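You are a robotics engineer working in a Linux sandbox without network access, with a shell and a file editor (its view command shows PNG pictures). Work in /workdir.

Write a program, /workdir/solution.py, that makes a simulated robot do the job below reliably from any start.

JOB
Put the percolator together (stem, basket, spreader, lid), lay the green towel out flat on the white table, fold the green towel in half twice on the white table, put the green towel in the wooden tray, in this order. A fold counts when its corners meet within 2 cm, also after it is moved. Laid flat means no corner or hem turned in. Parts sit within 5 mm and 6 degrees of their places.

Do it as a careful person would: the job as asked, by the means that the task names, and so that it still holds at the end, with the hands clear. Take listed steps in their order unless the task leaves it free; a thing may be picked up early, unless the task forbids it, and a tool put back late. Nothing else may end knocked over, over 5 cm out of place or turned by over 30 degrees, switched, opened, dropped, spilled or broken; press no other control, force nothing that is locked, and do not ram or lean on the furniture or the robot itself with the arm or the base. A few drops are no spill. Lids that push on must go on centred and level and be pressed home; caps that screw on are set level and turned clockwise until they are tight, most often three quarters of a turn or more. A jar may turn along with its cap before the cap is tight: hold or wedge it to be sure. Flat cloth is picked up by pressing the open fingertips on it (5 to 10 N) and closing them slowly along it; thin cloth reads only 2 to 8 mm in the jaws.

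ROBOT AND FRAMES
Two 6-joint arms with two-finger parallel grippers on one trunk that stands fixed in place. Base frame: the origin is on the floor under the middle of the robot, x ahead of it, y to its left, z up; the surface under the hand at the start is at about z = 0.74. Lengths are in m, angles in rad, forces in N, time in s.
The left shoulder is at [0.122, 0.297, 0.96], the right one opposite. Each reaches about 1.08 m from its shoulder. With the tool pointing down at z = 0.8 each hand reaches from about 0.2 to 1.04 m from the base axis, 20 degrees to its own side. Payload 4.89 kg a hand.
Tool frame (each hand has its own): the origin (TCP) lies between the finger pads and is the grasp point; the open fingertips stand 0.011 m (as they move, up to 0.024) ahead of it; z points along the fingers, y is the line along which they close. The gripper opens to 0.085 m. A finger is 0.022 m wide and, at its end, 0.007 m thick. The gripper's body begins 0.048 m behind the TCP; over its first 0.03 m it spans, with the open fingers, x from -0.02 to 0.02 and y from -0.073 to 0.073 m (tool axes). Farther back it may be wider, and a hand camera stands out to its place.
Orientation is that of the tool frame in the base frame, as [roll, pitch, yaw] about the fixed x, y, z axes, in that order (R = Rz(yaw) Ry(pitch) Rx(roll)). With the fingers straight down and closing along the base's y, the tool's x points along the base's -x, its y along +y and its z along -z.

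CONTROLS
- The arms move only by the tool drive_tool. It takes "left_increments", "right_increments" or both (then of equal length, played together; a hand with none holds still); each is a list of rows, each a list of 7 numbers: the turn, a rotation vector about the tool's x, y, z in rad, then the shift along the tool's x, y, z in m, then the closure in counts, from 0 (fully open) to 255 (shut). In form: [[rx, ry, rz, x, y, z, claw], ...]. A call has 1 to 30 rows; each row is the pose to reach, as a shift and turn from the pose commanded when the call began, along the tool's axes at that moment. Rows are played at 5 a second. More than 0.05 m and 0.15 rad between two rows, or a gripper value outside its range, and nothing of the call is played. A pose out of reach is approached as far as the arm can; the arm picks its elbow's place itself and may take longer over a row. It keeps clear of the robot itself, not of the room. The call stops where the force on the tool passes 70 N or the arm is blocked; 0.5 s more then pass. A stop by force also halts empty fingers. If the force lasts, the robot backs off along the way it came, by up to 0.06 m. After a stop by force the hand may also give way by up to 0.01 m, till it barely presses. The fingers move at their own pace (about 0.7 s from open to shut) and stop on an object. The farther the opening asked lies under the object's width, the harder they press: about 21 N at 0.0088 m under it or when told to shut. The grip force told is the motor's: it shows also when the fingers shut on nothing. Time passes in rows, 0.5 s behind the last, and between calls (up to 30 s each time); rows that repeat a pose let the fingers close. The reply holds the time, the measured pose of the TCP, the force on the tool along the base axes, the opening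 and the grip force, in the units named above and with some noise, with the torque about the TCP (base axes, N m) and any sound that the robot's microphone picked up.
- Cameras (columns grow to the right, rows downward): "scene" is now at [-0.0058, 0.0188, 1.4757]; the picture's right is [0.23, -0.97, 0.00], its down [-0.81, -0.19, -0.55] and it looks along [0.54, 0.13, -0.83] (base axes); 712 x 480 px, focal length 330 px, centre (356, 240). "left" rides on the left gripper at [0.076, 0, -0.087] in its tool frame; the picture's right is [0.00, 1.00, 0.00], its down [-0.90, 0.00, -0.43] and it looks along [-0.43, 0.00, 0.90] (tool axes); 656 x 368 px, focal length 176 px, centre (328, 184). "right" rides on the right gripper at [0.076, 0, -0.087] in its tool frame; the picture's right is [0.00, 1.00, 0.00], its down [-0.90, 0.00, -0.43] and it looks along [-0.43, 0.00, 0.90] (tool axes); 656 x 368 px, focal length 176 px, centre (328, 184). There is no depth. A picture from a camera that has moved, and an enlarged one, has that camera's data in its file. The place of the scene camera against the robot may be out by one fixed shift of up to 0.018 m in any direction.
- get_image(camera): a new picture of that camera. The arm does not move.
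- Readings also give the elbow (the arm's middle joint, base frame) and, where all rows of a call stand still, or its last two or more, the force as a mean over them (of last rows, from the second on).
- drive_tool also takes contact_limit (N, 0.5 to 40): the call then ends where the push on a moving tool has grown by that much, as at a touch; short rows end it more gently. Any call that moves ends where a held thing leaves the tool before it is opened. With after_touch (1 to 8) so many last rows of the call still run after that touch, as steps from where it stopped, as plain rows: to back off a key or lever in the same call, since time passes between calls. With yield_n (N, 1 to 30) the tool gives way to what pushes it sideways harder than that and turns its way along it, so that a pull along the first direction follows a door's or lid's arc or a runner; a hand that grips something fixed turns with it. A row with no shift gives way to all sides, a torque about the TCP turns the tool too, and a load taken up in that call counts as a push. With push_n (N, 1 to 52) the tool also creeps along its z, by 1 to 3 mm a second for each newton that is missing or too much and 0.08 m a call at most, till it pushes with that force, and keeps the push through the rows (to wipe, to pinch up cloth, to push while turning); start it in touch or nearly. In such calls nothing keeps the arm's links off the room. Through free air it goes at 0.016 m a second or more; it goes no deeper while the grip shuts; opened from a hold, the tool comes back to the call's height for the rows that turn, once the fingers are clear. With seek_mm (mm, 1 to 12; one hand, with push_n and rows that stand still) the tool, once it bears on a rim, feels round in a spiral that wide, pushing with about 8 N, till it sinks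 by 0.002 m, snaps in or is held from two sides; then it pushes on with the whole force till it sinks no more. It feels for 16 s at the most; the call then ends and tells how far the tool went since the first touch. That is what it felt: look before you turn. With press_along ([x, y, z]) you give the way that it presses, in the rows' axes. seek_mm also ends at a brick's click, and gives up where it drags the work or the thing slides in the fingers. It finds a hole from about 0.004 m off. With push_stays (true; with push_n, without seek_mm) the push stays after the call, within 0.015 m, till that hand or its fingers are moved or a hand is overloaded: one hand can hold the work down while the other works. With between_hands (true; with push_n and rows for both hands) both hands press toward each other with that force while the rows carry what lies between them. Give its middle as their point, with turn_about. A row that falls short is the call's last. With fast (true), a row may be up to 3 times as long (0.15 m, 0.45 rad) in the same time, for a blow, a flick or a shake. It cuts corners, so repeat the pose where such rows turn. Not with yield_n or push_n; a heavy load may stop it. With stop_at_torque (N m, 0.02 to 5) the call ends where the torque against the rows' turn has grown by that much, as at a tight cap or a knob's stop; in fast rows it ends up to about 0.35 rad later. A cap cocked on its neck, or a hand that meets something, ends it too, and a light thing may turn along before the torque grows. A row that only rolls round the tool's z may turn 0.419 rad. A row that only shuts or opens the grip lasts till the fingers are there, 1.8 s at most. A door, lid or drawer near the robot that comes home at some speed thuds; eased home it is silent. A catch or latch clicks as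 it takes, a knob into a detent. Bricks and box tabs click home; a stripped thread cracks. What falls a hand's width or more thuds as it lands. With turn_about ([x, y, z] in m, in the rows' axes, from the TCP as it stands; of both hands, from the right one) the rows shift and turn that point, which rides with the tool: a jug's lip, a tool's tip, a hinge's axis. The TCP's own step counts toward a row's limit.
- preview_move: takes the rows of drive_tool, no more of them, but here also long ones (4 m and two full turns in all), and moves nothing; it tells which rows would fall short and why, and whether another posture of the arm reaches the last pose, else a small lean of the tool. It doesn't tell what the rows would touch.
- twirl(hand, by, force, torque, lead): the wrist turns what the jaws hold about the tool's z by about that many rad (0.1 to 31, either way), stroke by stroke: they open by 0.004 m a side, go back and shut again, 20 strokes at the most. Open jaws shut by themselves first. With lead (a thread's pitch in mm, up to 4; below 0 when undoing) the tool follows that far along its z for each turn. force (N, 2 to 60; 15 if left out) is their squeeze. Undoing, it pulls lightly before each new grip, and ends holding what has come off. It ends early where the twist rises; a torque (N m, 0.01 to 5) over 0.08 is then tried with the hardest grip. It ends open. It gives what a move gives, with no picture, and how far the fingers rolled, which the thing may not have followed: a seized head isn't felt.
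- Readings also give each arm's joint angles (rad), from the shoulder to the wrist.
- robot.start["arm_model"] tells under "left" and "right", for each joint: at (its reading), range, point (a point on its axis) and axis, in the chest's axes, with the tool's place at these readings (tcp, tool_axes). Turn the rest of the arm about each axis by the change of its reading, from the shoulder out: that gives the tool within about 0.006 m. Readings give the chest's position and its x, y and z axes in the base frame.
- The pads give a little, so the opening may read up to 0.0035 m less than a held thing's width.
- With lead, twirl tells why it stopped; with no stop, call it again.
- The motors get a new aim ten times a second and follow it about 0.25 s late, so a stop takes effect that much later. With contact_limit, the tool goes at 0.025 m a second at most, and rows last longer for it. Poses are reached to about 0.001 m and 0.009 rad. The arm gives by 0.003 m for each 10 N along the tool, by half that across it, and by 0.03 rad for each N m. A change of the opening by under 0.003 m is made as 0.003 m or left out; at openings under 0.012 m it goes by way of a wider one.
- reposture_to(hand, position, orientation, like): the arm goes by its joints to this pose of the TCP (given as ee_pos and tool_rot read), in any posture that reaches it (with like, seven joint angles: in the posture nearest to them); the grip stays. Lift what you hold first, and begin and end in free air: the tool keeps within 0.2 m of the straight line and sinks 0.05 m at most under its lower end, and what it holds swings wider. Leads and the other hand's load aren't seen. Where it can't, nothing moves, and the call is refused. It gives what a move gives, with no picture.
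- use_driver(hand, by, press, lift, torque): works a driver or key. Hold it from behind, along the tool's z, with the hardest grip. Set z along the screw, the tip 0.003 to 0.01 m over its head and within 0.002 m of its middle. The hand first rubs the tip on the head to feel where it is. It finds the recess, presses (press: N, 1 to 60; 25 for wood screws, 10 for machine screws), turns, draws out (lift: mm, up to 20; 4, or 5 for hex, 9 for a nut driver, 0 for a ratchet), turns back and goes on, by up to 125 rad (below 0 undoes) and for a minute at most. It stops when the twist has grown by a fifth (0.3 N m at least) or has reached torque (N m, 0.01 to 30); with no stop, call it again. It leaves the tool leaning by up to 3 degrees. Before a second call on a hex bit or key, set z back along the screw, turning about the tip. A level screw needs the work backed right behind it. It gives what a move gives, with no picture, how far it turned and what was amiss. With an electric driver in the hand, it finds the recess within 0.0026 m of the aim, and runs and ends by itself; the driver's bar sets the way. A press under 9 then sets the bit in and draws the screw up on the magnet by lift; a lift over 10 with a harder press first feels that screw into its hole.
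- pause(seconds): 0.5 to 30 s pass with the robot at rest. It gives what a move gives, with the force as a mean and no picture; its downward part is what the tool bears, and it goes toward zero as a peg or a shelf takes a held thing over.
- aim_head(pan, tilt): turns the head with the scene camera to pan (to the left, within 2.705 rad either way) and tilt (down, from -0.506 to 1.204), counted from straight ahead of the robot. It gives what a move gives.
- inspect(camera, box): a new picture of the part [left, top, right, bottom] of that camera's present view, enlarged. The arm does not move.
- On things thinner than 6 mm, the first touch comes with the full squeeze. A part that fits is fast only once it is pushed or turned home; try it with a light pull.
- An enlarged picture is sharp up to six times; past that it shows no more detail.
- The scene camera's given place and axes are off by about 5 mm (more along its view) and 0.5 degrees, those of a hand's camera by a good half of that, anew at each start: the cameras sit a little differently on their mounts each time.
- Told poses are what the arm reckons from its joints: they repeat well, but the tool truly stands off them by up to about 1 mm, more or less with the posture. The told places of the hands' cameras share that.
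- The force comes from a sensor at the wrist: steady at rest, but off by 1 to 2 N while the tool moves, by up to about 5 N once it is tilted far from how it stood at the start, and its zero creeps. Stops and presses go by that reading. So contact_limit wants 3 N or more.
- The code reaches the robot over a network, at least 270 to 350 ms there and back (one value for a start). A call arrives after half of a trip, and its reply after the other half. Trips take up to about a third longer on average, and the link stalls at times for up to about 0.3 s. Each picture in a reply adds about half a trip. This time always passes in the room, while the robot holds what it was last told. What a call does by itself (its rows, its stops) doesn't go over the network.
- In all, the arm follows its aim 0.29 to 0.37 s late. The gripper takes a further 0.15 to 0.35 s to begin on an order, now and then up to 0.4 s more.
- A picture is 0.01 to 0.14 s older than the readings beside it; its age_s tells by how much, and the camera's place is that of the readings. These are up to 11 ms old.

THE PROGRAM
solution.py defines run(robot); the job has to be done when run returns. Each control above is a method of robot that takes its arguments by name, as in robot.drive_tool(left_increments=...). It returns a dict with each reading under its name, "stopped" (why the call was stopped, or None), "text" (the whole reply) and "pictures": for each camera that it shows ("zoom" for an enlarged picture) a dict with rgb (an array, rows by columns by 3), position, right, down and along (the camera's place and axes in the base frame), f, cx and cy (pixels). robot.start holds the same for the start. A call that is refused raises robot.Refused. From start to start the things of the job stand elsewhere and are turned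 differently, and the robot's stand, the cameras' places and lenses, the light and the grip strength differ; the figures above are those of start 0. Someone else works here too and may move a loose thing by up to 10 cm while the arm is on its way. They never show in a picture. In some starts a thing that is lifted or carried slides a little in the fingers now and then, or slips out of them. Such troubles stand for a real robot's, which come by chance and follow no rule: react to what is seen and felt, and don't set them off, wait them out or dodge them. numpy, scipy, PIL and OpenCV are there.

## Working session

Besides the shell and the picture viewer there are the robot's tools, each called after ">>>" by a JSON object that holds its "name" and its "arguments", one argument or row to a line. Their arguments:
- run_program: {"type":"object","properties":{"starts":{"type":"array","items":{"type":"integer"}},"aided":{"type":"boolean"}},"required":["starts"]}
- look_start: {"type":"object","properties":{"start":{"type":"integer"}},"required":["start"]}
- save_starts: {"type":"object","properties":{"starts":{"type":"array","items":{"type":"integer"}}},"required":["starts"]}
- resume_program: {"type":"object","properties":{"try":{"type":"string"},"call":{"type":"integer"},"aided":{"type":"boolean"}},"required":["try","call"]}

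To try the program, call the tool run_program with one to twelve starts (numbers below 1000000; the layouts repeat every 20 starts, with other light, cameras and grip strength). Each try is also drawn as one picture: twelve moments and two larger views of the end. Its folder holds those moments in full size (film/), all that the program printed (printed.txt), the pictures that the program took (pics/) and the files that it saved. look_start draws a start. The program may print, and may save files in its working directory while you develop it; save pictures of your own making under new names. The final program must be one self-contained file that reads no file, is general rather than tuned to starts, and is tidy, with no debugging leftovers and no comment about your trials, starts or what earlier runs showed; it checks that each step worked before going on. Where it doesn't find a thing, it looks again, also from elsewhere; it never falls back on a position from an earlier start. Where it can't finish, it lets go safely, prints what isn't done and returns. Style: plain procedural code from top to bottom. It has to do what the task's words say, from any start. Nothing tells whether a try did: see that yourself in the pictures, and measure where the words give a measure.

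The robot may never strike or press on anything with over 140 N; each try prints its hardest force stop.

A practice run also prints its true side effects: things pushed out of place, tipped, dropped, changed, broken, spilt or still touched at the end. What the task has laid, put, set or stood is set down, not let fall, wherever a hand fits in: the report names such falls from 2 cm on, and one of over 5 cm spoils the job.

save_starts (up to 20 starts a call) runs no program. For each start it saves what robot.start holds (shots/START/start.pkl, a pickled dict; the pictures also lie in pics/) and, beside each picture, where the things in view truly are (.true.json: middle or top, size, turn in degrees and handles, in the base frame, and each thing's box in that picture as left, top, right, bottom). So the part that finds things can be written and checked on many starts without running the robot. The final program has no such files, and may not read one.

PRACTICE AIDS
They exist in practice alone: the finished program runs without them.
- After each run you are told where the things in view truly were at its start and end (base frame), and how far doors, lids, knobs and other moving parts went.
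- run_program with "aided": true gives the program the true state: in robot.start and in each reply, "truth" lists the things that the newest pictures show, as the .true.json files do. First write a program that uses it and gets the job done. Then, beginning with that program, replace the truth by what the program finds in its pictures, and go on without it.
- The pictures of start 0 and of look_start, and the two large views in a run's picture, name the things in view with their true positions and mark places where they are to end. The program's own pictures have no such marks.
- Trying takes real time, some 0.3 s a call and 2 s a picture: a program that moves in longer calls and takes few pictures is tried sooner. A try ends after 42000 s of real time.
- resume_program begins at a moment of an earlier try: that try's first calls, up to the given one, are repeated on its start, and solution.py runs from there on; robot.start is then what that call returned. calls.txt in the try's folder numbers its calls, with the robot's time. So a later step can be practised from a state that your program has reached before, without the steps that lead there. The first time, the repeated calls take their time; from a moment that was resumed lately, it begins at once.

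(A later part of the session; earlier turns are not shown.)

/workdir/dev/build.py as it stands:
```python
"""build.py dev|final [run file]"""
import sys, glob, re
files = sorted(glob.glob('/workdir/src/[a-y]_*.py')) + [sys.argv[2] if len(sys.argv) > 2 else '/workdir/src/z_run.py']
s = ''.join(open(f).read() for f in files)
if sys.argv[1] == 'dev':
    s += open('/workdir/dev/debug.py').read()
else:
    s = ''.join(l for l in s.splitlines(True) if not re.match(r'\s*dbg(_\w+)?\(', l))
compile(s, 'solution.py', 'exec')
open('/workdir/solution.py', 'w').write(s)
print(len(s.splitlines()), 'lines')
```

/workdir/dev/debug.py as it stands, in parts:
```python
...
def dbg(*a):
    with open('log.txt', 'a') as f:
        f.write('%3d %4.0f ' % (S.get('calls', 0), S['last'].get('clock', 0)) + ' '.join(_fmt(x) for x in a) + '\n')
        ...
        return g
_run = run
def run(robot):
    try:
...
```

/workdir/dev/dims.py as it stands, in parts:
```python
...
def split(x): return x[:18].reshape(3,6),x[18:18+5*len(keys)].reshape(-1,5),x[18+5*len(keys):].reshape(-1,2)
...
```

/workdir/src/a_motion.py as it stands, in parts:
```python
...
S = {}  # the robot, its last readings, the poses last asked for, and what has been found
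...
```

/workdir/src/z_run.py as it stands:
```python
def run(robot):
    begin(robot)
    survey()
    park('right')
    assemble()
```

>>> {"name": "run_program", "arguments": {
  "starts": [0,1,2,3,4,5,7,8,9,10,11,12],
  "aided": true
}}

```text
start 0: the program ran to its end; ended at 61 s after 34 calls; force stops 0; side effects: none; picture: runs/042_start0/film.png
truly, at the start (base frame, m): pump stem middle [0.611, 0.65, 0.811], turned 152.0 degrees; coffee basket middle [0.445, 0.648, 0.769], turned 88.0 degrees; spreader disc middle [0.333, 0.6, 0.757], turned -102.0 degrees; percolator lid middle [0.339, 0.403, 0.765], turned -118.0 degrees; green towel middle [0.541, 0.255, 0.757], its own corners [[0.518, 0.381, 0.741], [0.453, 0.284, 0.741], [0.621, 0.194, 0.741], [0.587, 0.373, 0.741]], 31% lying open; white table top [0.675, 0.145, 0.74], turned -90.0 degrees; linen tray top [0.554, -0.25, 0.745], turned -73.0 degrees; percolator pot middle [0.546, 0.485, 0.814], turned -90.0 degrees; draining board middle [0.475, 0.545, 0.744], turned -90.0 degrees; wooden tray middle [0.554, -0.25, 0.754], turned -73.0 degrees
truly, at the end (base frame, m): pump stem middle [0.611, 0.65, 0.811], turned 152.0 degrees; coffee basket middle [0.445, 0.648, 0.769], turned 88.0 degrees; spreader disc middle [0.333, 0.6, 0.757], turned -102.0 degrees; percolator lid middle [0.339, 0.403, 0.765], turned -118.0 degrees; green towel middle [0.541, 0.255, 0.757], its own corners [[0.518, 0.381, 0.741], [0.453, 0.284, 0.741], [0.621, 0.194, 0.741], [0.587, 0.373, 0.741]], 31% lying open; white table top [0.675, 0.145, 0.74], turned -90.0 degrees; linen tray top [0.554, -0.25, 0.745], turned -73.0 degrees; percolator pot middle [0.546, 0.485, 0.814], turned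 -90.0 degrees; draining board middle [0.475, 0.545, 0.744], turned -90.0 degrees; wooden tray middle [0.554, -0.25, 0.754], turned -73.0 degrees
e()
    ~~~~~~~~~~~~~^^
  File "solution.py", line 783, in dbg_furniture
    dbg('furniture', *[(k, S[k]['score'], S[k]['at'], S[k]['turn'], 'err', np.round(1000 * (S[k]['at'] - S['furn'][n]['top'][:2])) if n in S['furn'] else '?') for k, n in FURN.items()])
                                                                                                         ~~~~~~~~~~~~^^^^^^^
KeyError: 'top'

start 1: the program ran to its end; ended at 61 s after 34 calls; force stops 0; side effects: none; picture: runs/042_start1/film.png
truly, at the start (base frame, m): pump stem middle [0.67, 0.492, 0.808], turned -123.0 degrees; coffee basket middle [0.478, 0.463, 0.769], turned -90.0 degrees; spreader disc middle [0.357, 0.5, 0.757], turned -170.0 degrees; percolator lid middle [0.368, 0.299, 0.767], turned -168.0 degrees; green towel middle [0.541, 0.105, 0.757], its own corners [[0.518, 0.231, 0.741], [0.453, 0.134, 0.741], [0.621, 0.044, 0.741], [0.587, 0.223, 0.741]], 31% lying open; white table top [0.675, -0.005, 0.74], turned -90.0 degrees; linen tray top [0.532, -0.443, 0.745], turned -90.0 degrees; percolator pot middle [0.546, 0.335, 0.814], turned -90.0 degrees; draining board middle [0.475, 0.395, 0.744], turned -90.0 degrees; wooden tray middle [0.532, -0.443, 0.754], turned -90.0 degrees
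truly, at the end (base frame, m): pump stem middle [0.67, 0.492, 0.808], turned -123.0 degrees; coffee basket middle [0.478, 0.463, 0.769], turned -90.0 degrees; spreader disc middle [0.357, 0.5, 0.757], turned -170.0 degrees; percolator lid middle [0.368, 0.299, 0.767], turned -168.0 degrees; green towel middle [0.541, 0.105, 0.757], its own corners [[0.518, 0.231, 0.741], [0.453, 0.134, 0.741], [0.621, 0.044, 0.741], [0.587, 0.223, 0.741]], 31% lying open; white table top [0.675, -0.005, 0.74], turned -90.0 degrees; linen tray top [0.532, -0.443, 0.745], turned -90.0 degrees; percolator pot middle [0.546, 0.335, 0.814], turned -90.0 degrees; draining board middle [0.475, 0.395, 0.744], turned -90.0 degrees; wooden tray middle [0.532, -0.443, 0.754], turned -90.0 degrees
e()
    ~~~~~~~~~~~~~^^
  File "solution.py", line 783, in dbg_furniture
    dbg('furniture', *[(k, S[k]['score'], S[k]['at'], S[k]['turn'], 'err', np.round(1000 * (S[k]['at'] - S['furn'][n]['top'][:2])) if n in S['furn'] else '?') for k, n in FURN.items()])
                                                                                                         ~~~~~~~~~~~~^^^^^^^
KeyError: 'top'

start 2: the program ran to its end; ended at 59 s after 34 calls; force stops 0; side effects: none; picture: runs/042_start2/film.png
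truly, at the start (base frame, m): pump stem middle [0.648, 0.604, 0.811], turned -35.0 degrees; coffee basket middle [0.478, 0.563, 0.769], turned -90.0 degrees; spreader disc middle [0.361, 0.549, 0.757], turned 91.0 degrees; percolator lid middle [0.33, 0.403, 0.767], turned 21.0 degrees; green towel middle [0.541, 0.205, 0.757], its own corners [[0.518, 0.331, 0.741], [0.453, 0.234, 0.741], [0.621, 0.144, 0.741], [0.587, 0.323, 0.741]], 31% lying open; white table top [0.675, 0.095, 0.74], turned -90.0 degrees; linen tray top [0.498, -0.316, 0.745], turned -84.0 degrees; percolator pot middle [0.546, 0.435, 0.814], turned -90.0 degrees; draining board middle [0.475, 0.495, 0.744], turned -90.0 degrees
truly, at the end (base frame, m): pump stem middle [0.648, 0.604, 0.811], turned -35.0 degrees; coffee basket middle [0.478, 0.563, 0.769], turned -90.0 degrees; spreader disc middle [0.361, 0.549, 0.757], turned 91.0 degrees; percolator lid middle [0.33, 0.403, 0.767], turned 21.0 degrees; green towel middle [0.541, 0.205, 0.757], its own corners [[0.518, 0.331, 0.741], [0.453, 0.234, 0.741], [0.621, 0.144, 0.741], [0.587, 0.323, 0.741]], 31% lying open; white table top [0.675, 0.095, 0.74], turned -90.0 degrees; linen tray top [0.498, -0.316, 0.745], turned -84.0 degrees; percolator pot middle [0.546, 0.435, 0.814], turned -90.0 degrees; draining board middle [0.475, 0.495, 0.744], turned -90.0 degrees; wooden tray middle [0.498, -0.316, 0.754], turned -84.0 degrees
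e()
    ~~~~~~~~~~~~~^^
  File "solution.py", line 783, in dbg_furniture
    dbg('furniture', *[(k, S[k]['score'], S[k]['at'], S[k]['turn'], 'err', np.round(1000 * (S[k]['at'] - S['furn'][n]['top'][:2])) if n in S['furn'] else '?') for k, n in FURN.items()])
                                                                                                         ~~~~~~~~~~~~^^^^^^^
KeyError: 'top'

start 3: the program ran to its end; ended at 59 s after 34 calls; force stops 0; side effects: none; picture: runs/042_start3/film.png
truly, at the start (base frame, m): pump stem middle [0.713, 0.704, 0.811], turned 17.0 degrees; coffee basket middle [0.579, 0.681, 0.769], turned -165.0 degrees; spreader disc middle [0.425, 0.707, 0.757], turned 50.0 degrees; percolator lid middle [0.468, 0.497, 0.767], turned 98.0 degrees; green towel middle [0.641, 0.305, 0.757], its own corners [[0.618, 0.431, 0.741], [0.553, 0.334, 0.741], [0.721, 0.244, 0.741], [0.687, 0.423, 0.741]], 31% lying open; white table top [0.775, 0.195, 0.74], turned -90.0 degrees; linen tray top [0.643, -0.222, 0.745], turned -116.0 degrees; percolator pot middle [0.646, 0.535, 0.814], turned -90.0 degrees; draining board middle [0.575, 0.595, 0.744], turned -90.0 degrees; wooden tray middle [0.643, -0.222, 0.754], turned -116.0 degrees
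truly, at the end (base frame, m): pump stem middle [0.713, 0.704, 0.811], turned 17.0 degrees; coffee basket middle [0.579, 0.681, 0.769], turned -165.0 degrees; spreader disc middle [0.425, 0.707, 0.757], turned 50.0 degrees; percolator lid middle [0.468, 0.497, 0.767], turned 98.0 degrees; green towel middle [0.641, 0.305, 0.757], its own corners [[0.618, 0.431, 0.741], [0.553, 0.334, 0.741], [0.721, 0.244, 0.741], [0.687, 0.423, 0.741]], 31% lying open; white table top [0.775, 0.195, 0.74], turned -90.0 degrees; linen tray top [0.643, -0.222, 0.745], turned -116.0 degrees; percolator pot middle [0.646, 0.535, 0.814], turned -90.0 degrees; draining board middle [0.575, 0.595, 0.744], turned -90.0 degrees; wooden tray middle [0.643, -0.222, 0.754], turned -116.0 degrees
e()
    ~~~~~~~~~~~~~^^
  File "solution.py", line 783, in dbg_furniture
    dbg('furniture', *[(k, S[k]['score'], S[k]['at'], S[k]['turn'], 'err', np.round(1000 * (S[k]['at'] - S['furn'][n]['top'][:2])) if n in S['furn'] else '?') for k, n in FURN.items()])
                                                                                                         ~~~~~~~~~~~~^^^^^^^
KeyError: 'top'

start 4: the program ran to its end; ended at 59 s after 34 calls; force stops 0; side effects: none; picture: runs/042_start4/film.png
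truly, at the start (base frame, m): pump stem middle [0.718, 0.541, 0.811], turned 51.0 degrees; coffee basket middle [0.571, 0.498, 0.769], turned 19.0 degrees; spreader disc middle [0.436, 0.52, 0.757], turned -17.0 degrees; percolator lid middle [0.458, 0.327, 0.767], turned -175.0 degrees; green towel middle [0.641, 0.155, 0.757], its own corners [[0.618, 0.281, 0.741], [0.553, 0.184, 0.741], [0.721, 0.094, 0.741], [0.687, 0.273, 0.741]], 31% lying open; white table top [0.775, 0.045, 0.74], turned -90.0 degrees; linen tray top [0.597, -0.373, 0.745], turned -79.0 degrees; percolator pot middle [0.646, 0.385, 0.814], turned -90.0 degrees; draining board middle [0.575, 0.445, 0.744], turned -90.0 degrees; wooden tray middle [0.597, -0.373, 0.754], turned -79.0 degrees
truly, at the end (base frame, m): pump stem middle [0.718, 0.541, 0.811], turned 51.0 degrees; coffee basket middle [0.571, 0.498, 0.769], turned 19.0 degrees; spreader disc middle [0.436, 0.52, 0.757], turned -17.0 degrees; percolator lid middle [0.458, 0.327, 0.767], turned -175.0 degrees; green towel middle [0.641, 0.155, 0.757], its own corners [[0.618, 0.281, 0.741], [0.553, 0.184, 0.741], [0.721, 0.094, 0.741], [0.687, 0.273, 0.741]], 31% lying open; white table top [0.775, 0.045, 0.74], turned -90.0 degrees; linen tray top [0.597, -0.373, 0.745], turned -79.0 degrees; percolator pot middle [0.646, 0.385, 0.814], turned -90.0 degrees; draining board middle [0.575, 0.445, 0.744], turned -90.0 degrees; wooden tray middle [0.597, -0.373, 0.754], turned -79.0 degrees
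e()
    ~~~~~~~~~~~~~^^
  File "solution.py", line 783, in dbg_furniture
    dbg('furniture', *[(k, S[k]['score'], S[k]['at'], S[k]['turn'], 'err', np.round(1000 * (S[k]['at'] - S['furn'][n]['top'][:2])) if n in S['furn'] else '?') for k, n in FURN.items()])
                                                                                                         ~~~~~~~~~~~~^^^^^^^
KeyError: 'top'

start 5: the program ran to its end; ended at 58 s after 34 calls; force stops 0; side effects: none; picture: runs/042_start5/film.png
truly, at the start (base frame, m): pump stem middle [0.697, 0.583, 0.811], turned 142.0 degrees; coffee basket middle [0.515, 0.569, 0.769], turned 16.0 degrees; spreader disc middle [0.402, 0.571, 0.757], turned 89.0 degrees; percolator lid middle [0.387, 0.401, 0.767], turned -47.0 degrees; green towel middle [0.591, 0.205, 0.757], its own corners [[0.568, 0.331, 0.741], [0.503, 0.234, 0.741], [0.671, 0.144, 0.741], [0.637, 0.323, 0.741]], 31% lying open; white table top [0.725, 0.095, 0.74], turned -90.0 degrees; linen tray top [0.601, -0.329, 0.745], turned -82.0 degrees; percolator pot middle [0.596, 0.435, 0.814], turned -90.0 degrees; draining board middle [0.525, 0.495, 0.744], turned -90.0 degrees
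truly, at the end (base frame, m): pump stem middle [0.697, 0.583, 0.811], turned 142.0 degrees; coffee basket middle [0.515, 0.569, 0.769], turned 16.0 degrees; spreader disc middle [0.402, 0.571, 0.757], turned 89.0 degrees; percolator lid middle [0.387, 0.401, 0.767], turned -47.0 degrees; green towel middle [0.591, 0.205, 0.757], its own corners [[0.568, 0.331, 0.741], [0.503, 0.234, 0.741], [0.671, 0.144, 0.741], [0.637, 0.323, 0.741]], 31% lying open; white table top [0.725, 0.095, 0.74], turned -90.0 degrees; linen tray top [0.601, -0.329, 0.745], turned -82.0 degrees; percolator pot middle [0.596, 0.435, 0.814], turned -90.0 degrees; draining board middle [0.525, 0.495, 0.744], turned -90.0 degrees; wooden tray middle [0.601, -0.329, 0.754], turned -82.0 degrees
e()
    ~~~~~~~~~~~~~^^
  File "solution.py", line 783, in dbg_furniture
    dbg('furniture', *[(k, S[k]['score'], S[k]['at'], S[k]['turn'], 'err', np.round(1000 * (S[k]['at'] - S['furn'][n]['top'][:2])) if n in S['furn'] else '?') for k, n in FURN.items()])
                                                                                                         ~~~~~~~~~~~~^^^^^^^
KeyError: 'top'

start 7: the program ran to its end; ended at 61 s after 34 calls; force stops 0; side effects: none; picture: runs/042_start7/film.png
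truly, at the start (base frame, m): pump stem middle [0.618, 0.629, 0.811], turned 64.0 degrees; coffee basket middle [0.478, 0.613, 0.769], turned -90.0 degrees; spreader disc middle [0.349, 0.668, 0.757], turned 135.0 degrees; percolator lid middle [0.344, 0.436, 0.767], turned 95.0 degrees; green towel middle [0.541, 0.255, 0.757], its own corners [[0.518, 0.381, 0.741], [0.453, 0.284, 0.741], [0.621, 0.194, 0.741], [0.587, 0.373, 0.741]], 31% lying open; white table top [0.675, 0.145, 0.74], turned -90.0 degrees; linen tray top [0.503, -0.29, 0.745], turned -83.0 degrees; percolator pot middle [0.546, 0.485, 0.814], turned -90.0 degrees; draining board middle [0.475, 0.545, 0.744], turned -90.0 degrees; wooden tray middle [0.503, -0.29, 0.754], turned -83.0 degrees
truly, at the end (base frame, m): pump stem middle [0.618, 0.629, 0.811], turned 64.0 degrees; coffee basket middle [0.478, 0.613, 0.769], turned -90.0 degrees; spreader disc middle [0.349, 0.668, 0.757], turned 135.0 degrees; percolator lid middle [0.344, 0.436, 0.767], turned 95.0 degrees; green towel middle [0.541, 0.255, 0.757], its own corners [[0.518, 0.381, 0.741], [0.453, 0.284, 0.741], [0.621, 0.194, 0.741], [0.587, 0.373, 0.741]], 31% lying open; white table top [0.675, 0.145, 0.74], turned -90.0 degrees; linen tray top [0.503, -0.29, 0.745], turned -83.0 degrees; percolator pot middle [0.546, 0.485, 0.814], turned -90.0 degrees; draining board middle [0.475, 0.545, 0.744], turned -90.0 degrees; wooden tray middle [0.503, -0.29, 0.754], turned -83.0 degrees
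e()
    ~~~~~~~~~~~~~^^
  File "solution.py", line 783, in dbg_furniture
    dbg('furniture', *[(k, S[k]['score'], S[k]['at'], S[k]['turn'], 'err', np.round(1000 * (S[k]['at'] - S['furn'][n]['top'][:2])) if n in S['furn'] else '?') for k, n in FURN.items()])
                                                                                                         ~~~~~~~~~~~~^^^^^^^
KeyError: 'top'

start 8: the program ran to its end; ended at 59 s after 34 calls; force stops 0; side effects: none; picture: runs/042_start8/film.png
truly, at the start (base frame, m): pump stem middle [0.787, 0.689, 0.811], turned 74.0 degrees; coffee basket middle [0.643, 0.685, 0.769], turned 94.0 degrees; spreader disc middle [0.496, 0.708, 0.757], turned -25.0 degrees; percolator lid middle [0.466, 0.507, 0.767], turned -52.0 degrees; green towel middle [0.691, 0.305, 0.757], its own corners [[0.668, 0.431, 0.741], [0.603, 0.334, 0.741], [0.771, 0.244, 0.741], [0.737, 0.423, 0.741]], 31% lying open; white table top [0.825, 0.195, 0.74], turned -90.0 degrees; linen tray top [0.609, -0.187, 0.745], turned -79.0 degrees; wooden tray middle [0.609, -0.187, 0.754], turned -79.0 degrees; percolator pot middle [0.696, 0.535, 0.814], turned -90.0 degrees; draining board middle [0.625, 0.595, 0.744], turned -90.0 degrees
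truly, at the end (base frame, m): pump stem middle [0.787, 0.689, 0.811], turned 74.0 degrees; coffee basket middle [0.643, 0.685, 0.769], turned 94.0 degrees; spreader disc middle [0.496, 0.708, 0.757], turned -25.0 degrees; percolator lid middle [0.466, 0.507, 0.767], turned -52.0 degrees; green towel middle [0.691, 0.305, 0.757], its own corners [[0.668, 0.431, 0.741], [0.603, 0.334, 0.741], [0.771, 0.244, 0.741], [0.737, 0.423, 0.741]], 31% lying open; white table top [0.825, 0.195, 0.74], turned -90.0 degrees; linen tray top [0.609, -0.187, 0.745], turned -79.0 degrees; percolator pot middle [0.696, 0.535, 0.814], turned -90.0 degrees; draining board middle [0.625, 0.595, 0.744], turned -90.0 degrees; wooden tray middle [0.609, -0.187, 0.754], turned -79.0 degrees
e()
    ~~~~~~~~~~~~~^^
  File "solution.py", line 783, in dbg_furniture
    dbg('furniture', *[(k, S[k]['score'], S[k]['at'], S[k]['turn'], 'err', np.round(1000 * (S[k]['at'] - S['furn'][n]['top'][:2])) if n in S['furn'] else '?') for k, n in FURN.items()])
                                                                                                         ~~~~~~~~~~~~^^^^^^^
KeyError: 'top'

start 9: the program ran to its end; ended at 61 s after 34 calls; force stops 0; side effects: none; picture: runs/042_start9/film.png
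truly, at the start (base frame, m): pump stem middle [0.684, 0.534, 0.811], turned 102.0 degrees; coffee basket middle [0.578, 0.513, 0.769], turned -90.0 degrees; spreader disc middle [0.442, 0.568, 0.757], turned -47.0 degrees; percolator lid middle [0.447, 0.302, 0.765], turned 103.0 degrees; green towel middle [0.641, 0.155, 0.757], its own corners [[0.618, 0.281, 0.741], [0.553, 0.184, 0.741], [0.721, 0.094, 0.741], [0.687, 0.273, 0.741]], 31% lying open; white table top [0.775, 0.045, 0.74], turned -90.0 degrees; linen tray top [0.638, -0.388, 0.745], turned -91.0 degrees; percolator pot middle [0.646, 0.385, 0.814], turned -90.0 degrees; draining board middle [0.575, 0.445, 0.744], turned -90.0 degrees
truly, at the end (base frame, m): pump stem middle [0.684, 0.534, 0.811], turned 102.0 degrees; coffee basket middle [0.578, 0.513, 0.769], turned -90.0 degrees; spreader disc middle [0.442, 0.568, 0.757], turned -47.0 degrees; percolator lid middle [0.447, 0.302, 0.765], turned 103.0 degrees; green towel middle [0.641, 0.155, 0.757], its own corners [[0.618, 0.281, 0.741], [0.553, 0.184, 0.741], [0.721, 0.094, 0.741], [0.687, 0.273, 0.741]], 31% lying open; white table top [0.775, 0.045, 0.74], turned -90.0 degrees; linen tray top [0.638, -0.388, 0.745], turned -91.0 degrees; percolator pot middle [0.646, 0.385, 0.814], turned -90.0 degrees; draining board middle [0.575, 0.445, 0.744], turned -90.0 degrees; wooden tray middle [0.638, -0.388, 0.754], turned -91.0 degrees
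e()
    ~~~~~~~~~~~~~^^
  File "solution.py", line 783, in dbg_furniture
    dbg('furniture', *[(k, S[k]['score'], S[k]['at'], S[k]['turn'], 'err', np.round(1000 * (S[k]['at'] - S['furn'][n]['top'][:2])) if n in S['furn'] else '?') for k, n in FURN.items()])
                                                                                                         ~~~~~~~~~~~~^^^^^^^
KeyError: 'top'

start 10: the program ran to its end; ended at 62 s after 34 calls; force stops 0; side effects: none; picture: runs/042_start10/film.png
truly, at the start (base frame, m): pump stem middle [0.718, 0.567, 0.811], turned -101.0 degrees; coffee basket middle [0.578, 0.563, 0.769], turned -90.0 degrees; spreader disc middle [0.438, 0.585, 0.757], turned 61.0 degrees; percolator lid middle [0.47, 0.433, 0.767], turned -90.0 degrees; green towel middle [0.641, 0.205, 0.757], its own corners [[0.618, 0.331, 0.741], [0.553, 0.234, 0.741], [0.721, 0.144, 0.741], [0.687, 0.323, 0.741]], 31% lying open; white table top [0.775, 0.095, 0.74], turned -90.0 degrees; linen tray top [0.68, -0.302, 0.745], turned -114.0 degrees; percolator pot middle [0.646, 0.435, 0.814], turned -90.0 degrees; draining board middle [0.575, 0.495, 0.744], turned -90.0 degrees; wooden tray middle [0.68, -0.302, 0.754], turned -114.0 degrees
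truly, at the end (base frame, m): pump stem middle [0.718, 0.567, 0.811], turned -101.0 degrees; coffee basket middle [0.578, 0.563, 0.769], turned -90.0 degrees; spreader disc middle [0.438, 0.585, 0.757], turned 61.0 degrees; percolator lid middle [0.47, 0.433, 0.767], turned -90.0 degrees; green towel middle [0.641, 0.205, 0.757], its own corners [[0.618, 0.331, 0.741], [0.553, 0.234, 0.741], [0.721, 0.144, 0.741], [0.687, 0.323, 0.741]], 31% lying open; white table top [0.775, 0.095, 0.74], turned -90.0 degrees; linen tray top [0.68, -0.302, 0.745], turned -114.0 degrees; percolator pot middle [0.646, 0.435, 0.814], turned -90.0 degrees; draining board middle [0.575, 0.495, 0.744], turned -90.0 degrees; wooden tray middle [0.68, -0.302, 0.754], turned -114.0 degrees
e()
    ~~~~~~~~~~~~~^^
  File "solution.py", line 783, in dbg_furniture
    dbg('furniture', *[(k, S[k]['score'], S[k]['at'], S[k]['turn'], 'err', np.round(1000 * (S[k]['at'] - S['furn'][n]['top'][:2])) if n in S['furn'] else '?') for k, n in FURN.items()])
                                                                                                         ~~~~~~~~~~~~^^^^^^^
KeyError: 'top'

start 11: the program ran to its end; ended at 61 s after 34 calls; force stops 0; side effects: none; picture: runs/042_start11/film.png
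truly, at the start (base frame, m): pump stem middle [0.588, 0.564, 0.811], turned 146.0 degrees; coffee basket middle [0.442, 0.565, 0.769], turned -5.0 degrees; spreader disc middle [0.322, 0.584, 0.755], turned 170.0 degrees; percolator lid middle [0.329, 0.338, 0.767], turned 93.0 degrees; green towel middle [0.491, 0.155, 0.757], its own corners [[0.468, 0.281, 0.741], [0.403, 0.184, 0.741], [0.571, 0.094, 0.741], [0.537, 0.273, 0.741]], 31% lying open; white table top [0.625, 0.045, 0.74], turned -90.0 degrees; linen tray top [0.472, -0.373, 0.745], turned -105.0 degrees; percolator pot middle [0.496, 0.385, 0.814], turned -90.0 degrees; draining board middle [0.425, 0.445, 0.744], turned -90.0 degrees
truly, at the end (base frame, m): pump stem middle [0.588, 0.564, 0.811], turned 146.0 degrees; coffee basket middle [0.442, 0.565, 0.769], turned -5.0 degrees; spreader disc middle [0.322, 0.584, 0.755], turned 170.0 degrees; percolator lid middle [0.329, 0.338, 0.767], turned 93.0 degrees; green towel middle [0.491, 0.155, 0.757], its own corners [[0.468, 0.281, 0.741], [0.403, 0.184, 0.741], [0.571, 0.094, 0.741], [0.537, 0.273, 0.741]], 31% lying open; white table top [0.625, 0.045, 0.74], turned -90.0 degrees; linen tray top [0.472, -0.373, 0.745], turned -105.0 degrees; percolator pot middle [0.496, 0.385, 0.814], turned -90.0 degrees; draining board middle [0.425, 0.445, 0.744], turned -90.0 degrees; wooden tray middle [0.472, -0.373, 0.754], turned -105.0 degrees
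e()
    ~~~~~~~~~~~~~^^
  File "solution.py", line 783, in dbg_furniture
    dbg('furniture', *[(k, S[k]['score'], S[k]['at'], S[k]['turn'], 'err', np.round(1000 * (S[k]['at'] - S['furn'][n]['top'][:2])) if n in S['furn'] else '?') for k, n in FURN.items()])
                                                                                                         ~~~~~~~~~~~~^^^^^^^
KeyError: 'top'

start 12: the program ran to its end; ended at 58 s after 34 calls; force stops 0; side effects: none; picture: runs/042_start12/film.png
truly, at the start (base frame, m): pump stem middle [0.611, 0.521, 0.811], turned 158.0 degrees; coffee basket middle [0.482, 0.582, 0.767], turned 80.0 degrees; spreader disc middle [0.314, 0.514, 0.757], turned -69.0 degrees; percolator lid middle [0.376, 0.305, 0.765], turned -97.0 degrees; green towel middle [0.541, 0.155, 0.757], its own corners [[0.517, 0.282, 0.741], [0.453, 0.184, 0.741], [0.621, 0.094, 0.741], [0.587, 0.273, 0.741]], 31% lying open; white table top [0.675, 0.045, 0.74], turned -90.0 degrees; linen tray top [0.484, -0.352, 0.745], turned -97.0 degrees; percolator pot middle [0.545, 0.385, 0.814], turned -90.0 degrees; draining board middle [0.475, 0.445, 0.744], turned -90.0 degrees; wooden tray middle [0.484, -0.352, 0.754], turned -97.0 degrees
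truly, at the end (base frame, m): pump stem middle [0.611, 0.521, 0.811], turned 158.0 degrees; coffee basket middle [0.482, 0.582, 0.767], turned 80.0 degrees; spreader disc middle [0.314, 0.514, 0.757], turned -69.0 degrees; percolator lid middle [0.376, 0.305, 0.765], turned -97.0 degrees; green towel middle [0.541, 0.155, 0.757], its own corners [[0.517, 0.282, 0.741], [0.453, 0.184, 0.741], [0.621, 0.094, 0.741], [0.587, 0.273, 0.741]], 31% lying open; white table top [0.675, 0.045, 0.74], turned -90.0 degrees; linen tray top [0.484, -0.352, 0.745], turned -97.0 degrees; percolator pot middle [0.545, 0.385, 0.814], turned -90.0 degrees; draining board middle [0.475, 0.445, 0.744], turned -90.0 degrees; wooden tray middle [0.484, -0.352, 0.754], turned -97.0 degrees
e()
    ~~~~~~~~~~~~~^^
  File "solution.py", line 783, in dbg_furniture
    dbg('furniture', *[(k, S[k]['score'], S[k]['at'], S[k]['turn'], 'err', np.round(1000 * (S[k]['at'] - S['furn'][n]['top'][:2])) if n in S['furn'] else '?') for k, n in FURN.items()])
                                                                                                         ~~~~~~~~~~~~^^^^^^^
KeyError: 'top'
```

```bash
cd /workdir && python3 - <<'E'
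p='dev/debug.py'; s=open(p).read()
s=s.replace("S['furn'][n]['top'][:2]","S['furn'][n].get('top', S['furn'][n].get('centre'))[:2]")
s=s.replace("_run = run\n","""def _safe(f):
    def g(*a, **k):
        try: return f(*a, **k)
        except Exception: dbg('DBG FAILED', traceback.format_exc()[-200:])
    return g
for _k in [k for k in globals() if k.startswith('dbg_')]: globals()[_k] = _safe(globals()[_k])
_run = run
""")
open(p,'w').write(s)
E
grep -h "calibrated right" runs/042_start*/log.txt | cut -c1-170; grep "view" runs/042_start1/log.txt | head -5 | cut -c1-120; grep -c stopped runs/042_start*/log.txt | tr '\n' ' '
```

```text
 13   23 calibrated right [ 0.0007 -0.0018  0.      0.      0.      0.0256  0.0022  0.0025  0.0026  0.004  -0.0021 -0.0006] 0.212
 13   22 calibrated right [ 0.0019 -0.0012  0.      0.      0.     -0.0003 -0.0001  0.0024 -0.0007  0.0016  0.0039  0.0019] 0.307
 13   23 calibrated right [ 0.0025 -0.0084  0.      0.      0.     -0.0037 -0.0016  0.      0.0008  0.0031 -0.0022 -0.0014] 0.121
 13   22 calibrated right [ 0.0005 -0.005   0.      0.      0.      0.0098 -0.0018  0.0014  0.0008 -0.0015 -0.0006  0.0003] 0.233
 13   22 calibrated right [-0.0024 -0.0053  0.      0.      0.     -0.0161 -0.0024  0.001  -0.0049  0.0028 -0.0006 -0.0013] 0.309
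 13   22 calibrated right [ 0.0002 -0.0031  0.      0.      0.     -0.0108  0.0009  0.0004 -0.0029  0.0009 -0.0011 -0.0008] 0.245
 13   22 calibrated right [ 0.0091 -0.0031  0.      0.      0.      0.0233 -0.0017  0.0054 -0.0029 -0.0024  0.0011  0.0017] 0.186
 13   22 calibrated right [ 0.0029  0.0004  0.      0.      0.     -0.0167  0.0017  0.0023 -0.0039 -0.0023  0.0063  0.0024] 0.266
 13   22 calibrated right [ 0.0055 -0.005   0.      0.      0.     -0.0167 -0.0023  0.0042 -0.0035 -0.0013  0.0005 -0.0013] 0.302
 13   22 calibrated right [ 0.0029  0.0014  0.      0.      0.      0.0189 -0.0005  0.0016 -0.0013 -0.001   0.0028  0.0025] 0.268
 13   22 calibrated right [-0.0007 -0.001   0.      0.      0.      0.0236 -0.0004 -0.0008  0.0034 -0.0028 -0.0009  0.0012] 0.173
 13   23 calibrated right [ 0.0017 -0.0044  0.      0.      0.     -0.0243 -0.0015  0.0019 -0.      0.0005  0.0004 -0.0008] 0.229
  5    7   view [ 0.0012 -0.0031 -0.0009 -0.0016  0.0074 -0.0008] 1.000
  7   11   view [ 0.0007  0.0003 -0.0017  0.0011  0.0034 -0.0001] 1.000
  9   15   view [ 0.0002 -0.0023 -0.0013 -0.0046  0.0027 -0.0004] 0.750
 11   19   view [ 0.0035 -0.0025 -0.0017  0.0008 -0.0023 -0.0002] 1.000
 13   22   view [ 0.0038 -0.0008 -0.0033 -0.0032 -0.0005 -0.0004] 1.000
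runs/042_start0/log.txt:0 runs/042_start1/log.txt:0 runs/042_start10/log.txt:0 runs/042_start11/log.txt:0 runs/042_start12/log.txt:0 runs/042_start2/log.txt:0 runs/042_start3/log.txt:0 runs/042_start4/log.txt:0 runs/042_start5/log.txt:0 runs/042_start7/log.txt:0 runs/042_start8/log.txt:0 runs/042_start9/log.txt:0 
```

```bash
cd /workdir && python3 dev/build.py dev && cat > dev/sumlog.py <<'E'
import sys,glob,re
for d in sorted(glob.glob('/workdir/runs/%s_start*'%sys.argv[1]), key=lambda s:int(s.split('start')[-1])):
    L=open(d+'/log.txt').read().splitlines()
    done=[l.split()[-1][:2]+'@'+l.split()[0] for l in L if ' DONE ' in l]
    print(d.split('/')[-1], ' '.join(done), 'grips',sum(' grip ' in l and 'before' not in l for l in L),'inhand',sum('in hand' in l for l in L),'overv',sum('overview' in l for l in L), 'short',sum('stopped: short' in l or 'blocked' in l for l in L), '|', L[-1][-30:], '|', [l[-90:] for l in L if 'Unfinished' in l or 'Error' in l][-1:])
E
```

```text
811 lines
```

>>> {"name": "run_program", "arguments": {
  "starts": [21,22,23,24,27,28,31,32],
  "aided": true
}}

```text
start 21: the program ran to its end; ended at 217 s after 116 calls; force stops 0; side effects: none; picture: runs/043_start21/film.png
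truly, at the start (base frame, m): pump stem middle [0.67, 0.492, 0.808], turned -123.0 degrees; coffee basket middle [0.478, 0.463, 0.769], turned -90.0 degrees; spreader disc middle [0.357, 0.5, 0.757], turned -170.0 degrees; percolator lid middle [0.368, 0.299, 0.767], turned -168.0 degrees; green towel middle [0.541, 0.105, 0.757], its own corners [[0.518, 0.231, 0.741], [0.453, 0.134, 0.741], [0.621, 0.044, 0.741], [0.587, 0.223, 0.741]], 31% lying open; white table top [0.675, -0.005, 0.74], turned -90.0 degrees; linen tray top [0.532, -0.443, 0.745], turned -90.0 degrees; percolator pot middle [0.546, 0.335, 0.814], turned -90.0 degrees; draining board middle [0.475, 0.395, 0.744], turned -90.0 degrees
truly, at the end (base frame, m): pump stem middle [0.535, 0.334, 0.815], turned -124.0 degrees; coffee basket middle [0.535, 0.334, 0.833], turned -90.0 degrees; spreader disc middle [0.534, 0.334, 0.861], turned -170.0 degrees; percolator lid middle [0.535, 0.335, 0.89], turned -168.0 degrees; green towel middle [0.541, 0.105, 0.757], its own corners [[0.518, 0.231, 0.741], [0.453, 0.134, 0.741], [0.621, 0.044, 0.741], [0.587, 0.223, 0.741]], 31% lying open; white table top [0.675, -0.005, 0.74], turned -90.0 degrees; linen tray top [0.532, -0.443, 0.745], turned -90.0 degrees; percolator pot middle [0.546, 0.335, 0.814], turned -90.0 degrees; draining board middle [0.475, 0.395, 0.744], turned -90.0 degrees; wooden tray middle [0.532, -0.443, 0.754], turned -90.0 degrees

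start 22: the program ran to its end; ended at 230 s after 116 calls; force stops 0; side effects: none; picture: runs/043_start22/film.png
truly, at the start (base frame, m): pump stem middle [0.648, 0.604, 0.811], turned -35.0 degrees; coffee basket middle [0.478, 0.563, 0.769], turned -90.0 degrees; spreader disc middle [0.361, 0.549, 0.757], turned 91.0 degrees; percolator lid middle [0.33, 0.403, 0.767], turned 21.0 degrees; green towel middle [0.541, 0.205, 0.757], its own corners [[0.518, 0.331, 0.741], [0.453, 0.234, 0.741], [0.621, 0.144, 0.741], [0.587, 0.323, 0.741]], 31% lying open; white table top [0.675, 0.095, 0.74], turned -90.0 degrees; linen tray top [0.498, -0.316, 0.745], turned -84.0 degrees; percolator pot middle [0.546, 0.435, 0.814], turned -90.0 degrees; draining board middle [0.475, 0.495, 0.744], turned -90.0 degrees; wooden tray middle [0.498, -0.316, 0.754], turned -84.0 degrees
truly, at the end (base frame, m): pump stem middle [0.533, 0.434, 0.815], turned -39.0 degrees; coffee basket middle [0.533, 0.434, 0.833], turned -90.0 degrees; spreader disc middle [0.533, 0.434, 0.861], turned 90.0 degrees; percolator lid middle [0.535, 0.435, 0.89], turned 21.0 degrees; green towel middle [0.541, 0.205, 0.757], its own corners [[0.518, 0.331, 0.741], [0.453, 0.234, 0.741], [0.621, 0.144, 0.741], [0.587, 0.323, 0.741]], 31% lying open; white table top [0.675, 0.095, 0.74], turned -90.0 degrees; linen tray top [0.498, -0.316, 0.745], turned -84.0 degrees; percolator pot middle [0.546, 0.435, 0.814], turned -90.0 degrees; draining board middle [0.475, 0.495, 0.744], turned -90.0 degrees; wooden tray middle [0.498, -0.316, 0.754], turned -84.0 degrees

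start 23: the program ran to its end; ended at 319 s after 169 calls; force stops 0; side effects: none; picture: runs/043_start23/film.png
truly, at the start (base frame, m): pump stem middle [0.713, 0.704, 0.811], turned 17.0 degrees; coffee basket middle [0.579, 0.681, 0.769], turned -165.0 degrees; spreader disc middle [0.425, 0.707, 0.757], turned 50.0 degrees; percolator lid middle [0.468, 0.497, 0.767], turned 98.0 degrees; green towel middle [0.641, 0.305, 0.757], its own corners [[0.618, 0.431, 0.741], [0.553, 0.334, 0.741], [0.721, 0.244, 0.741], [0.687, 0.423, 0.741]], 31% lying open; white table top [0.775, 0.195, 0.74], turned -90.0 degrees; linen tray top [0.643, -0.222, 0.745], turned -116.0 degrees; percolator pot middle [0.646, 0.535, 0.814], turned -90.0 degrees; draining board middle [0.575, 0.595, 0.744], turned -90.0 degrees
truly, at the end (base frame, m): pump stem middle [0.634, 0.536, 0.815], turned 17.0 degrees; coffee basket middle [0.634, 0.536, 0.833], turned -165.0 degrees; spreader disc middle [0.634, 0.535, 0.861], turned 46.0 degrees; percolator lid middle [0.636, 0.537, 0.89], turned 98.0 degrees; green towel middle [0.641, 0.305, 0.757], its own corners [[0.618, 0.431, 0.741], [0.553, 0.334, 0.741], [0.721, 0.244, 0.741], [0.687, 0.423, 0.741]], 31% lying open; white table top [0.775, 0.195, 0.74], turned -90.0 degrees; linen tray top [0.643, -0.222, 0.745], turned -116.0 degrees; percolator pot middle [0.647, 0.536, 0.814], turned -90.0 degrees; draining board middle [0.575, 0.595, 0.744], turned -90.0 degrees; wooden tray middle [0.643, -0.222, 0.754], turned -116.0 degrees

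start 24: the program ran to its end; ended at 234 s after 116 calls; force stops 0; side effects: none; picture: runs/043_start24/film.png
truly, at the start (base frame, m): pump stem middle [0.718, 0.541, 0.811], turned 51.0 degrees; coffee basket middle [0.571, 0.498, 0.769], turned 19.0 degrees; spreader disc middle [0.436, 0.52, 0.757], turned -17.0 degrees; percolator lid middle [0.458, 0.327, 0.767], turned -175.0 degrees; green towel middle [0.641, 0.155, 0.757], its own corners [[0.618, 0.281, 0.741], [0.553, 0.184, 0.741], [0.721, 0.094, 0.741], [0.687, 0.273, 0.741]], 31% lying open; white table top [0.775, 0.045, 0.74], turned -90.0 degrees; linen tray top [0.597, -0.373, 0.745], turned -79.0 degrees; percolator pot middle [0.646, 0.385, 0.814], turned -90.0 degrees; draining board middle [0.575, 0.445, 0.744], turned -90.0 degrees
truly, at the end (base frame, m): pump stem middle [0.635, 0.386, 0.815], turned 50.0 degrees; coffee basket middle [0.635, 0.386, 0.833], turned 19.0 degrees; spreader disc middle [0.635, 0.386, 0.861], turned -17.0 degrees; percolator lid middle [0.636, 0.385, 0.89], turned -175.0 degrees; green towel middle [0.641, 0.155, 0.757], its own corners [[0.618, 0.281, 0.741], [0.553, 0.184, 0.741], [0.721, 0.094, 0.741], [0.687, 0.273, 0.741]], 31% lying open; white table top [0.775, 0.045, 0.74], turned -90.0 degrees; linen tray top [0.597, -0.373, 0.745], turned -79.0 degrees; percolator pot middle [0.646, 0.385, 0.814], turned -90.0 degrees; draining board middle [0.575, 0.445, 0.744], turned -90.0 degrees; wooden tray middle [0.597, -0.373, 0.754], turned -79.0 degrees

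start 27: the program ran to its end; ended at 234 s after 118 calls; force stops 0; side effects: none; picture: runs/043_start27/film.png
truly, at the start (base frame, m): pump stem middle [0.618, 0.629, 0.811], turned 64.0 degrees; coffee basket middle [0.478, 0.613, 0.769], turned -90.0 degrees; spreader disc middle [0.349, 0.668, 0.757], turned 135.0 degrees; percolator lid middle [0.344, 0.436, 0.767], turned 95.0 degrees; green towel middle [0.541, 0.255, 0.757], its own corners [[0.518, 0.381, 0.741], [0.453, 0.284, 0.741], [0.621, 0.194, 0.741], [0.587, 0.373, 0.741]], 31% lying open; white table top [0.675, 0.145, 0.74], turned -90.0 degrees; linen tray top [0.503, -0.29, 0.745], turned -83.0 degrees; percolator pot middle [0.546, 0.485, 0.814], turned -90.0 degrees; draining board middle [0.475, 0.545, 0.744], turned -90.0 degrees
truly, at the end (base frame, m): pump stem middle [0.534, 0.485, 0.815], turned 65.0 degrees; coffee basket middle [0.534, 0.485, 0.833], turned -90.0 degrees; spreader disc middle [0.534, 0.484, 0.861], turned 135.0 degrees; percolator lid middle [0.535, 0.485, 0.89], turned 95.0 degrees; green towel middle [0.541, 0.255, 0.757], its own corners [[0.518, 0.381, 0.741], [0.453, 0.284, 0.741], [0.621, 0.194, 0.741], [0.587, 0.373, 0.741]], 31% lying open; white table top [0.675, 0.145, 0.74], turned -90.0 degrees; linen tray top [0.503, -0.29, 0.745], turned -83.0 degrees; percolator pot middle [0.546, 0.485, 0.814], turned -90.0 degrees; draining board middle [0.475, 0.545, 0.744], turned -90.0 degrees; wooden tray middle [0.503, -0.29, 0.754], turned -83.0 degrees

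start 28: the program ran to its end; ended at 232 s after 120 calls; force stops 0; side effects: none; picture: runs/043_start28/film.png
truly, at the start (base frame, m): pump stem middle [0.787, 0.689, 0.811], turned 74.0 degrees; coffee basket middle [0.643, 0.685, 0.769], turned 94.0 degrees; spreader disc middle [0.496, 0.708, 0.757], turned -25.0 degrees; percolator lid middle [0.466, 0.507, 0.767], turned -52.0 degrees; green towel middle [0.691, 0.305, 0.757], its own corners [[0.668, 0.431, 0.741], [0.603, 0.334, 0.741], [0.771, 0.244, 0.741], [0.737, 0.423, 0.741]], 31% lying open; white table top [0.825, 0.195, 0.74], turned -90.0 degrees; linen tray top [0.609, -0.187, 0.745], turned -79.0 degrees; percolator pot middle [0.696, 0.535, 0.814], turned -90.0 degrees; draining board middle [0.625, 0.595, 0.744], turned -90.0 degrees; wooden tray middle [0.609, -0.187, 0.754], turned -79.0 degrees
truly, at the end (base frame, m): pump stem middle [0.685, 0.534, 0.815], turned 74.0 degrees; coffee basket middle [0.684, 0.535, 0.833], turned 93.0 degrees; spreader disc middle [0.685, 0.535, 0.861], turned -28.0 degrees; percolator lid middle [0.685, 0.535, 0.89], turned -51.0 degrees; green towel middle [0.691, 0.305, 0.757], its own corners [[0.668, 0.431, 0.741], [0.603, 0.334, 0.741], [0.771, 0.244, 0.741], [0.737, 0.423, 0.741]], 31% lying open; white table top [0.825, 0.195, 0.74], turned -90.0 degrees; linen tray top [0.609, -0.187, 0.745], turned -79.0 degrees; percolator pot middle [0.696, 0.535, 0.814], turned -90.0 degrees; draining board middle [0.625, 0.595, 0.744], turned -90.0 degrees; wooden tray middle [0.609, -0.187, 0.754], turned -79.0 degrees

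start 31: the program ran to its end; ended at 246 s after 118 calls; force stops 0; side effects: none; picture: runs/043_start31/film.png
truly, at the start (base frame, m): pump stem middle [0.588, 0.564, 0.811], turned 146.0 degrees; coffee basket middle [0.442, 0.565, 0.769], turned -5.0 degrees; spreader disc middle [0.322, 0.584, 0.755], turned 170.0 degrees; percolator lid middle [0.329, 0.338, 0.767], turned 93.0 degrees; green towel middle [0.491, 0.155, 0.757], its own corners [[0.467, 0.282, 0.741], [0.403, 0.184, 0.741], [0.571, 0.094, 0.741], [0.537, 0.273, 0.741]], 31% lying open; white table top [0.625, 0.045, 0.74], turned -90.0 degrees; linen tray top [0.472, -0.373, 0.745], turned -104.0 degrees; percolator pot middle [0.495, 0.385, 0.814], turned -90.0 degrees; draining board middle [0.425, 0.445, 0.744], turned -90.0 degrees
truly, at the end (base frame, m): pump stem middle [0.486, 0.385, 0.815], turned 146.0 degrees; coffee basket middle [0.485, 0.385, 0.833], turned -5.0 degrees; spreader disc middle [0.485, 0.386, 0.861], turned 170.0 degrees; percolator lid middle [0.484, 0.385, 0.89], turned 93.0 degrees; green towel middle [0.491, 0.155, 0.757], its own corners [[0.467, 0.282, 0.741], [0.403, 0.184, 0.741], [0.571, 0.094, 0.741], [0.537, 0.273, 0.741]], 31% lying open; white table top [0.625, 0.045, 0.74], turned -90.0 degrees; linen tray top [0.472, -0.373, 0.745], turned -104.0 degrees; percolator pot middle [0.496, 0.385, 0.814], turned -90.0 degrees; draining board middle [0.425, 0.445, 0.744], turned -90.0 degrees; wooden tray middle [0.472, -0.373, 0.754], turned -104.0 degrees

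start 32: the program ran to its end; ended at 257 s after 131 calls; force stops 0; side effects: none; picture: runs/043_start32/film.png
truly, at the start (base frame, m): pump stem middle [0.611, 0.521, 0.811], turned 158.0 degrees; coffee basket middle [0.482, 0.582, 0.767], turned 79.0 degrees; spreader disc middle [0.314, 0.514, 0.757], turned -69.0 degrees; percolator lid middle [0.376, 0.305, 0.765], turned -97.0 degrees; green towel middle [0.541, 0.155, 0.757], its own corners [[0.518, 0.281, 0.741], [0.453, 0.184, 0.741], [0.621, 0.094, 0.741], [0.587, 0.273, 0.741]], 31% lying open; white table top [0.675, 0.045, 0.74], turned -90.0 degrees; linen tray top [0.484, -0.353, 0.745], turned -97.0 degrees; percolator pot middle [0.546, 0.385, 0.814], turned -90.0 degrees; draining board middle [0.475, 0.445, 0.744], turned -90.0 degrees
truly, at the end (base frame, m): pump stem middle [0.532, 0.384, 0.815], turned 156.0 degrees; coffee basket middle [0.532, 0.384, 0.833], turned 77.0 degrees; spreader disc middle [0.532, 0.384, 0.861], turned -72.0 degrees; percolator lid middle [0.532, 0.385, 0.89], turned -97.0 degrees; green towel middle [0.541, 0.155, 0.757], its own corners [[0.518, 0.281, 0.741], [0.453, 0.184, 0.741], [0.621, 0.094, 0.741], [0.587, 0.273, 0.741]], 31% lying open; white table top [0.675, 0.045, 0.74], turned -90.0 degrees; linen tray top [0.484, -0.353, 0.745], turned -97.0 degrees; percolator pot middle [0.543, 0.384, 0.814], turned -91.0 degrees; draining board middle [0.475, 0.445, 0.744], turned -90.0 degrees; wooden tray middle [0.484, -0.353, 0.754], turned -97.0 degrees
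```

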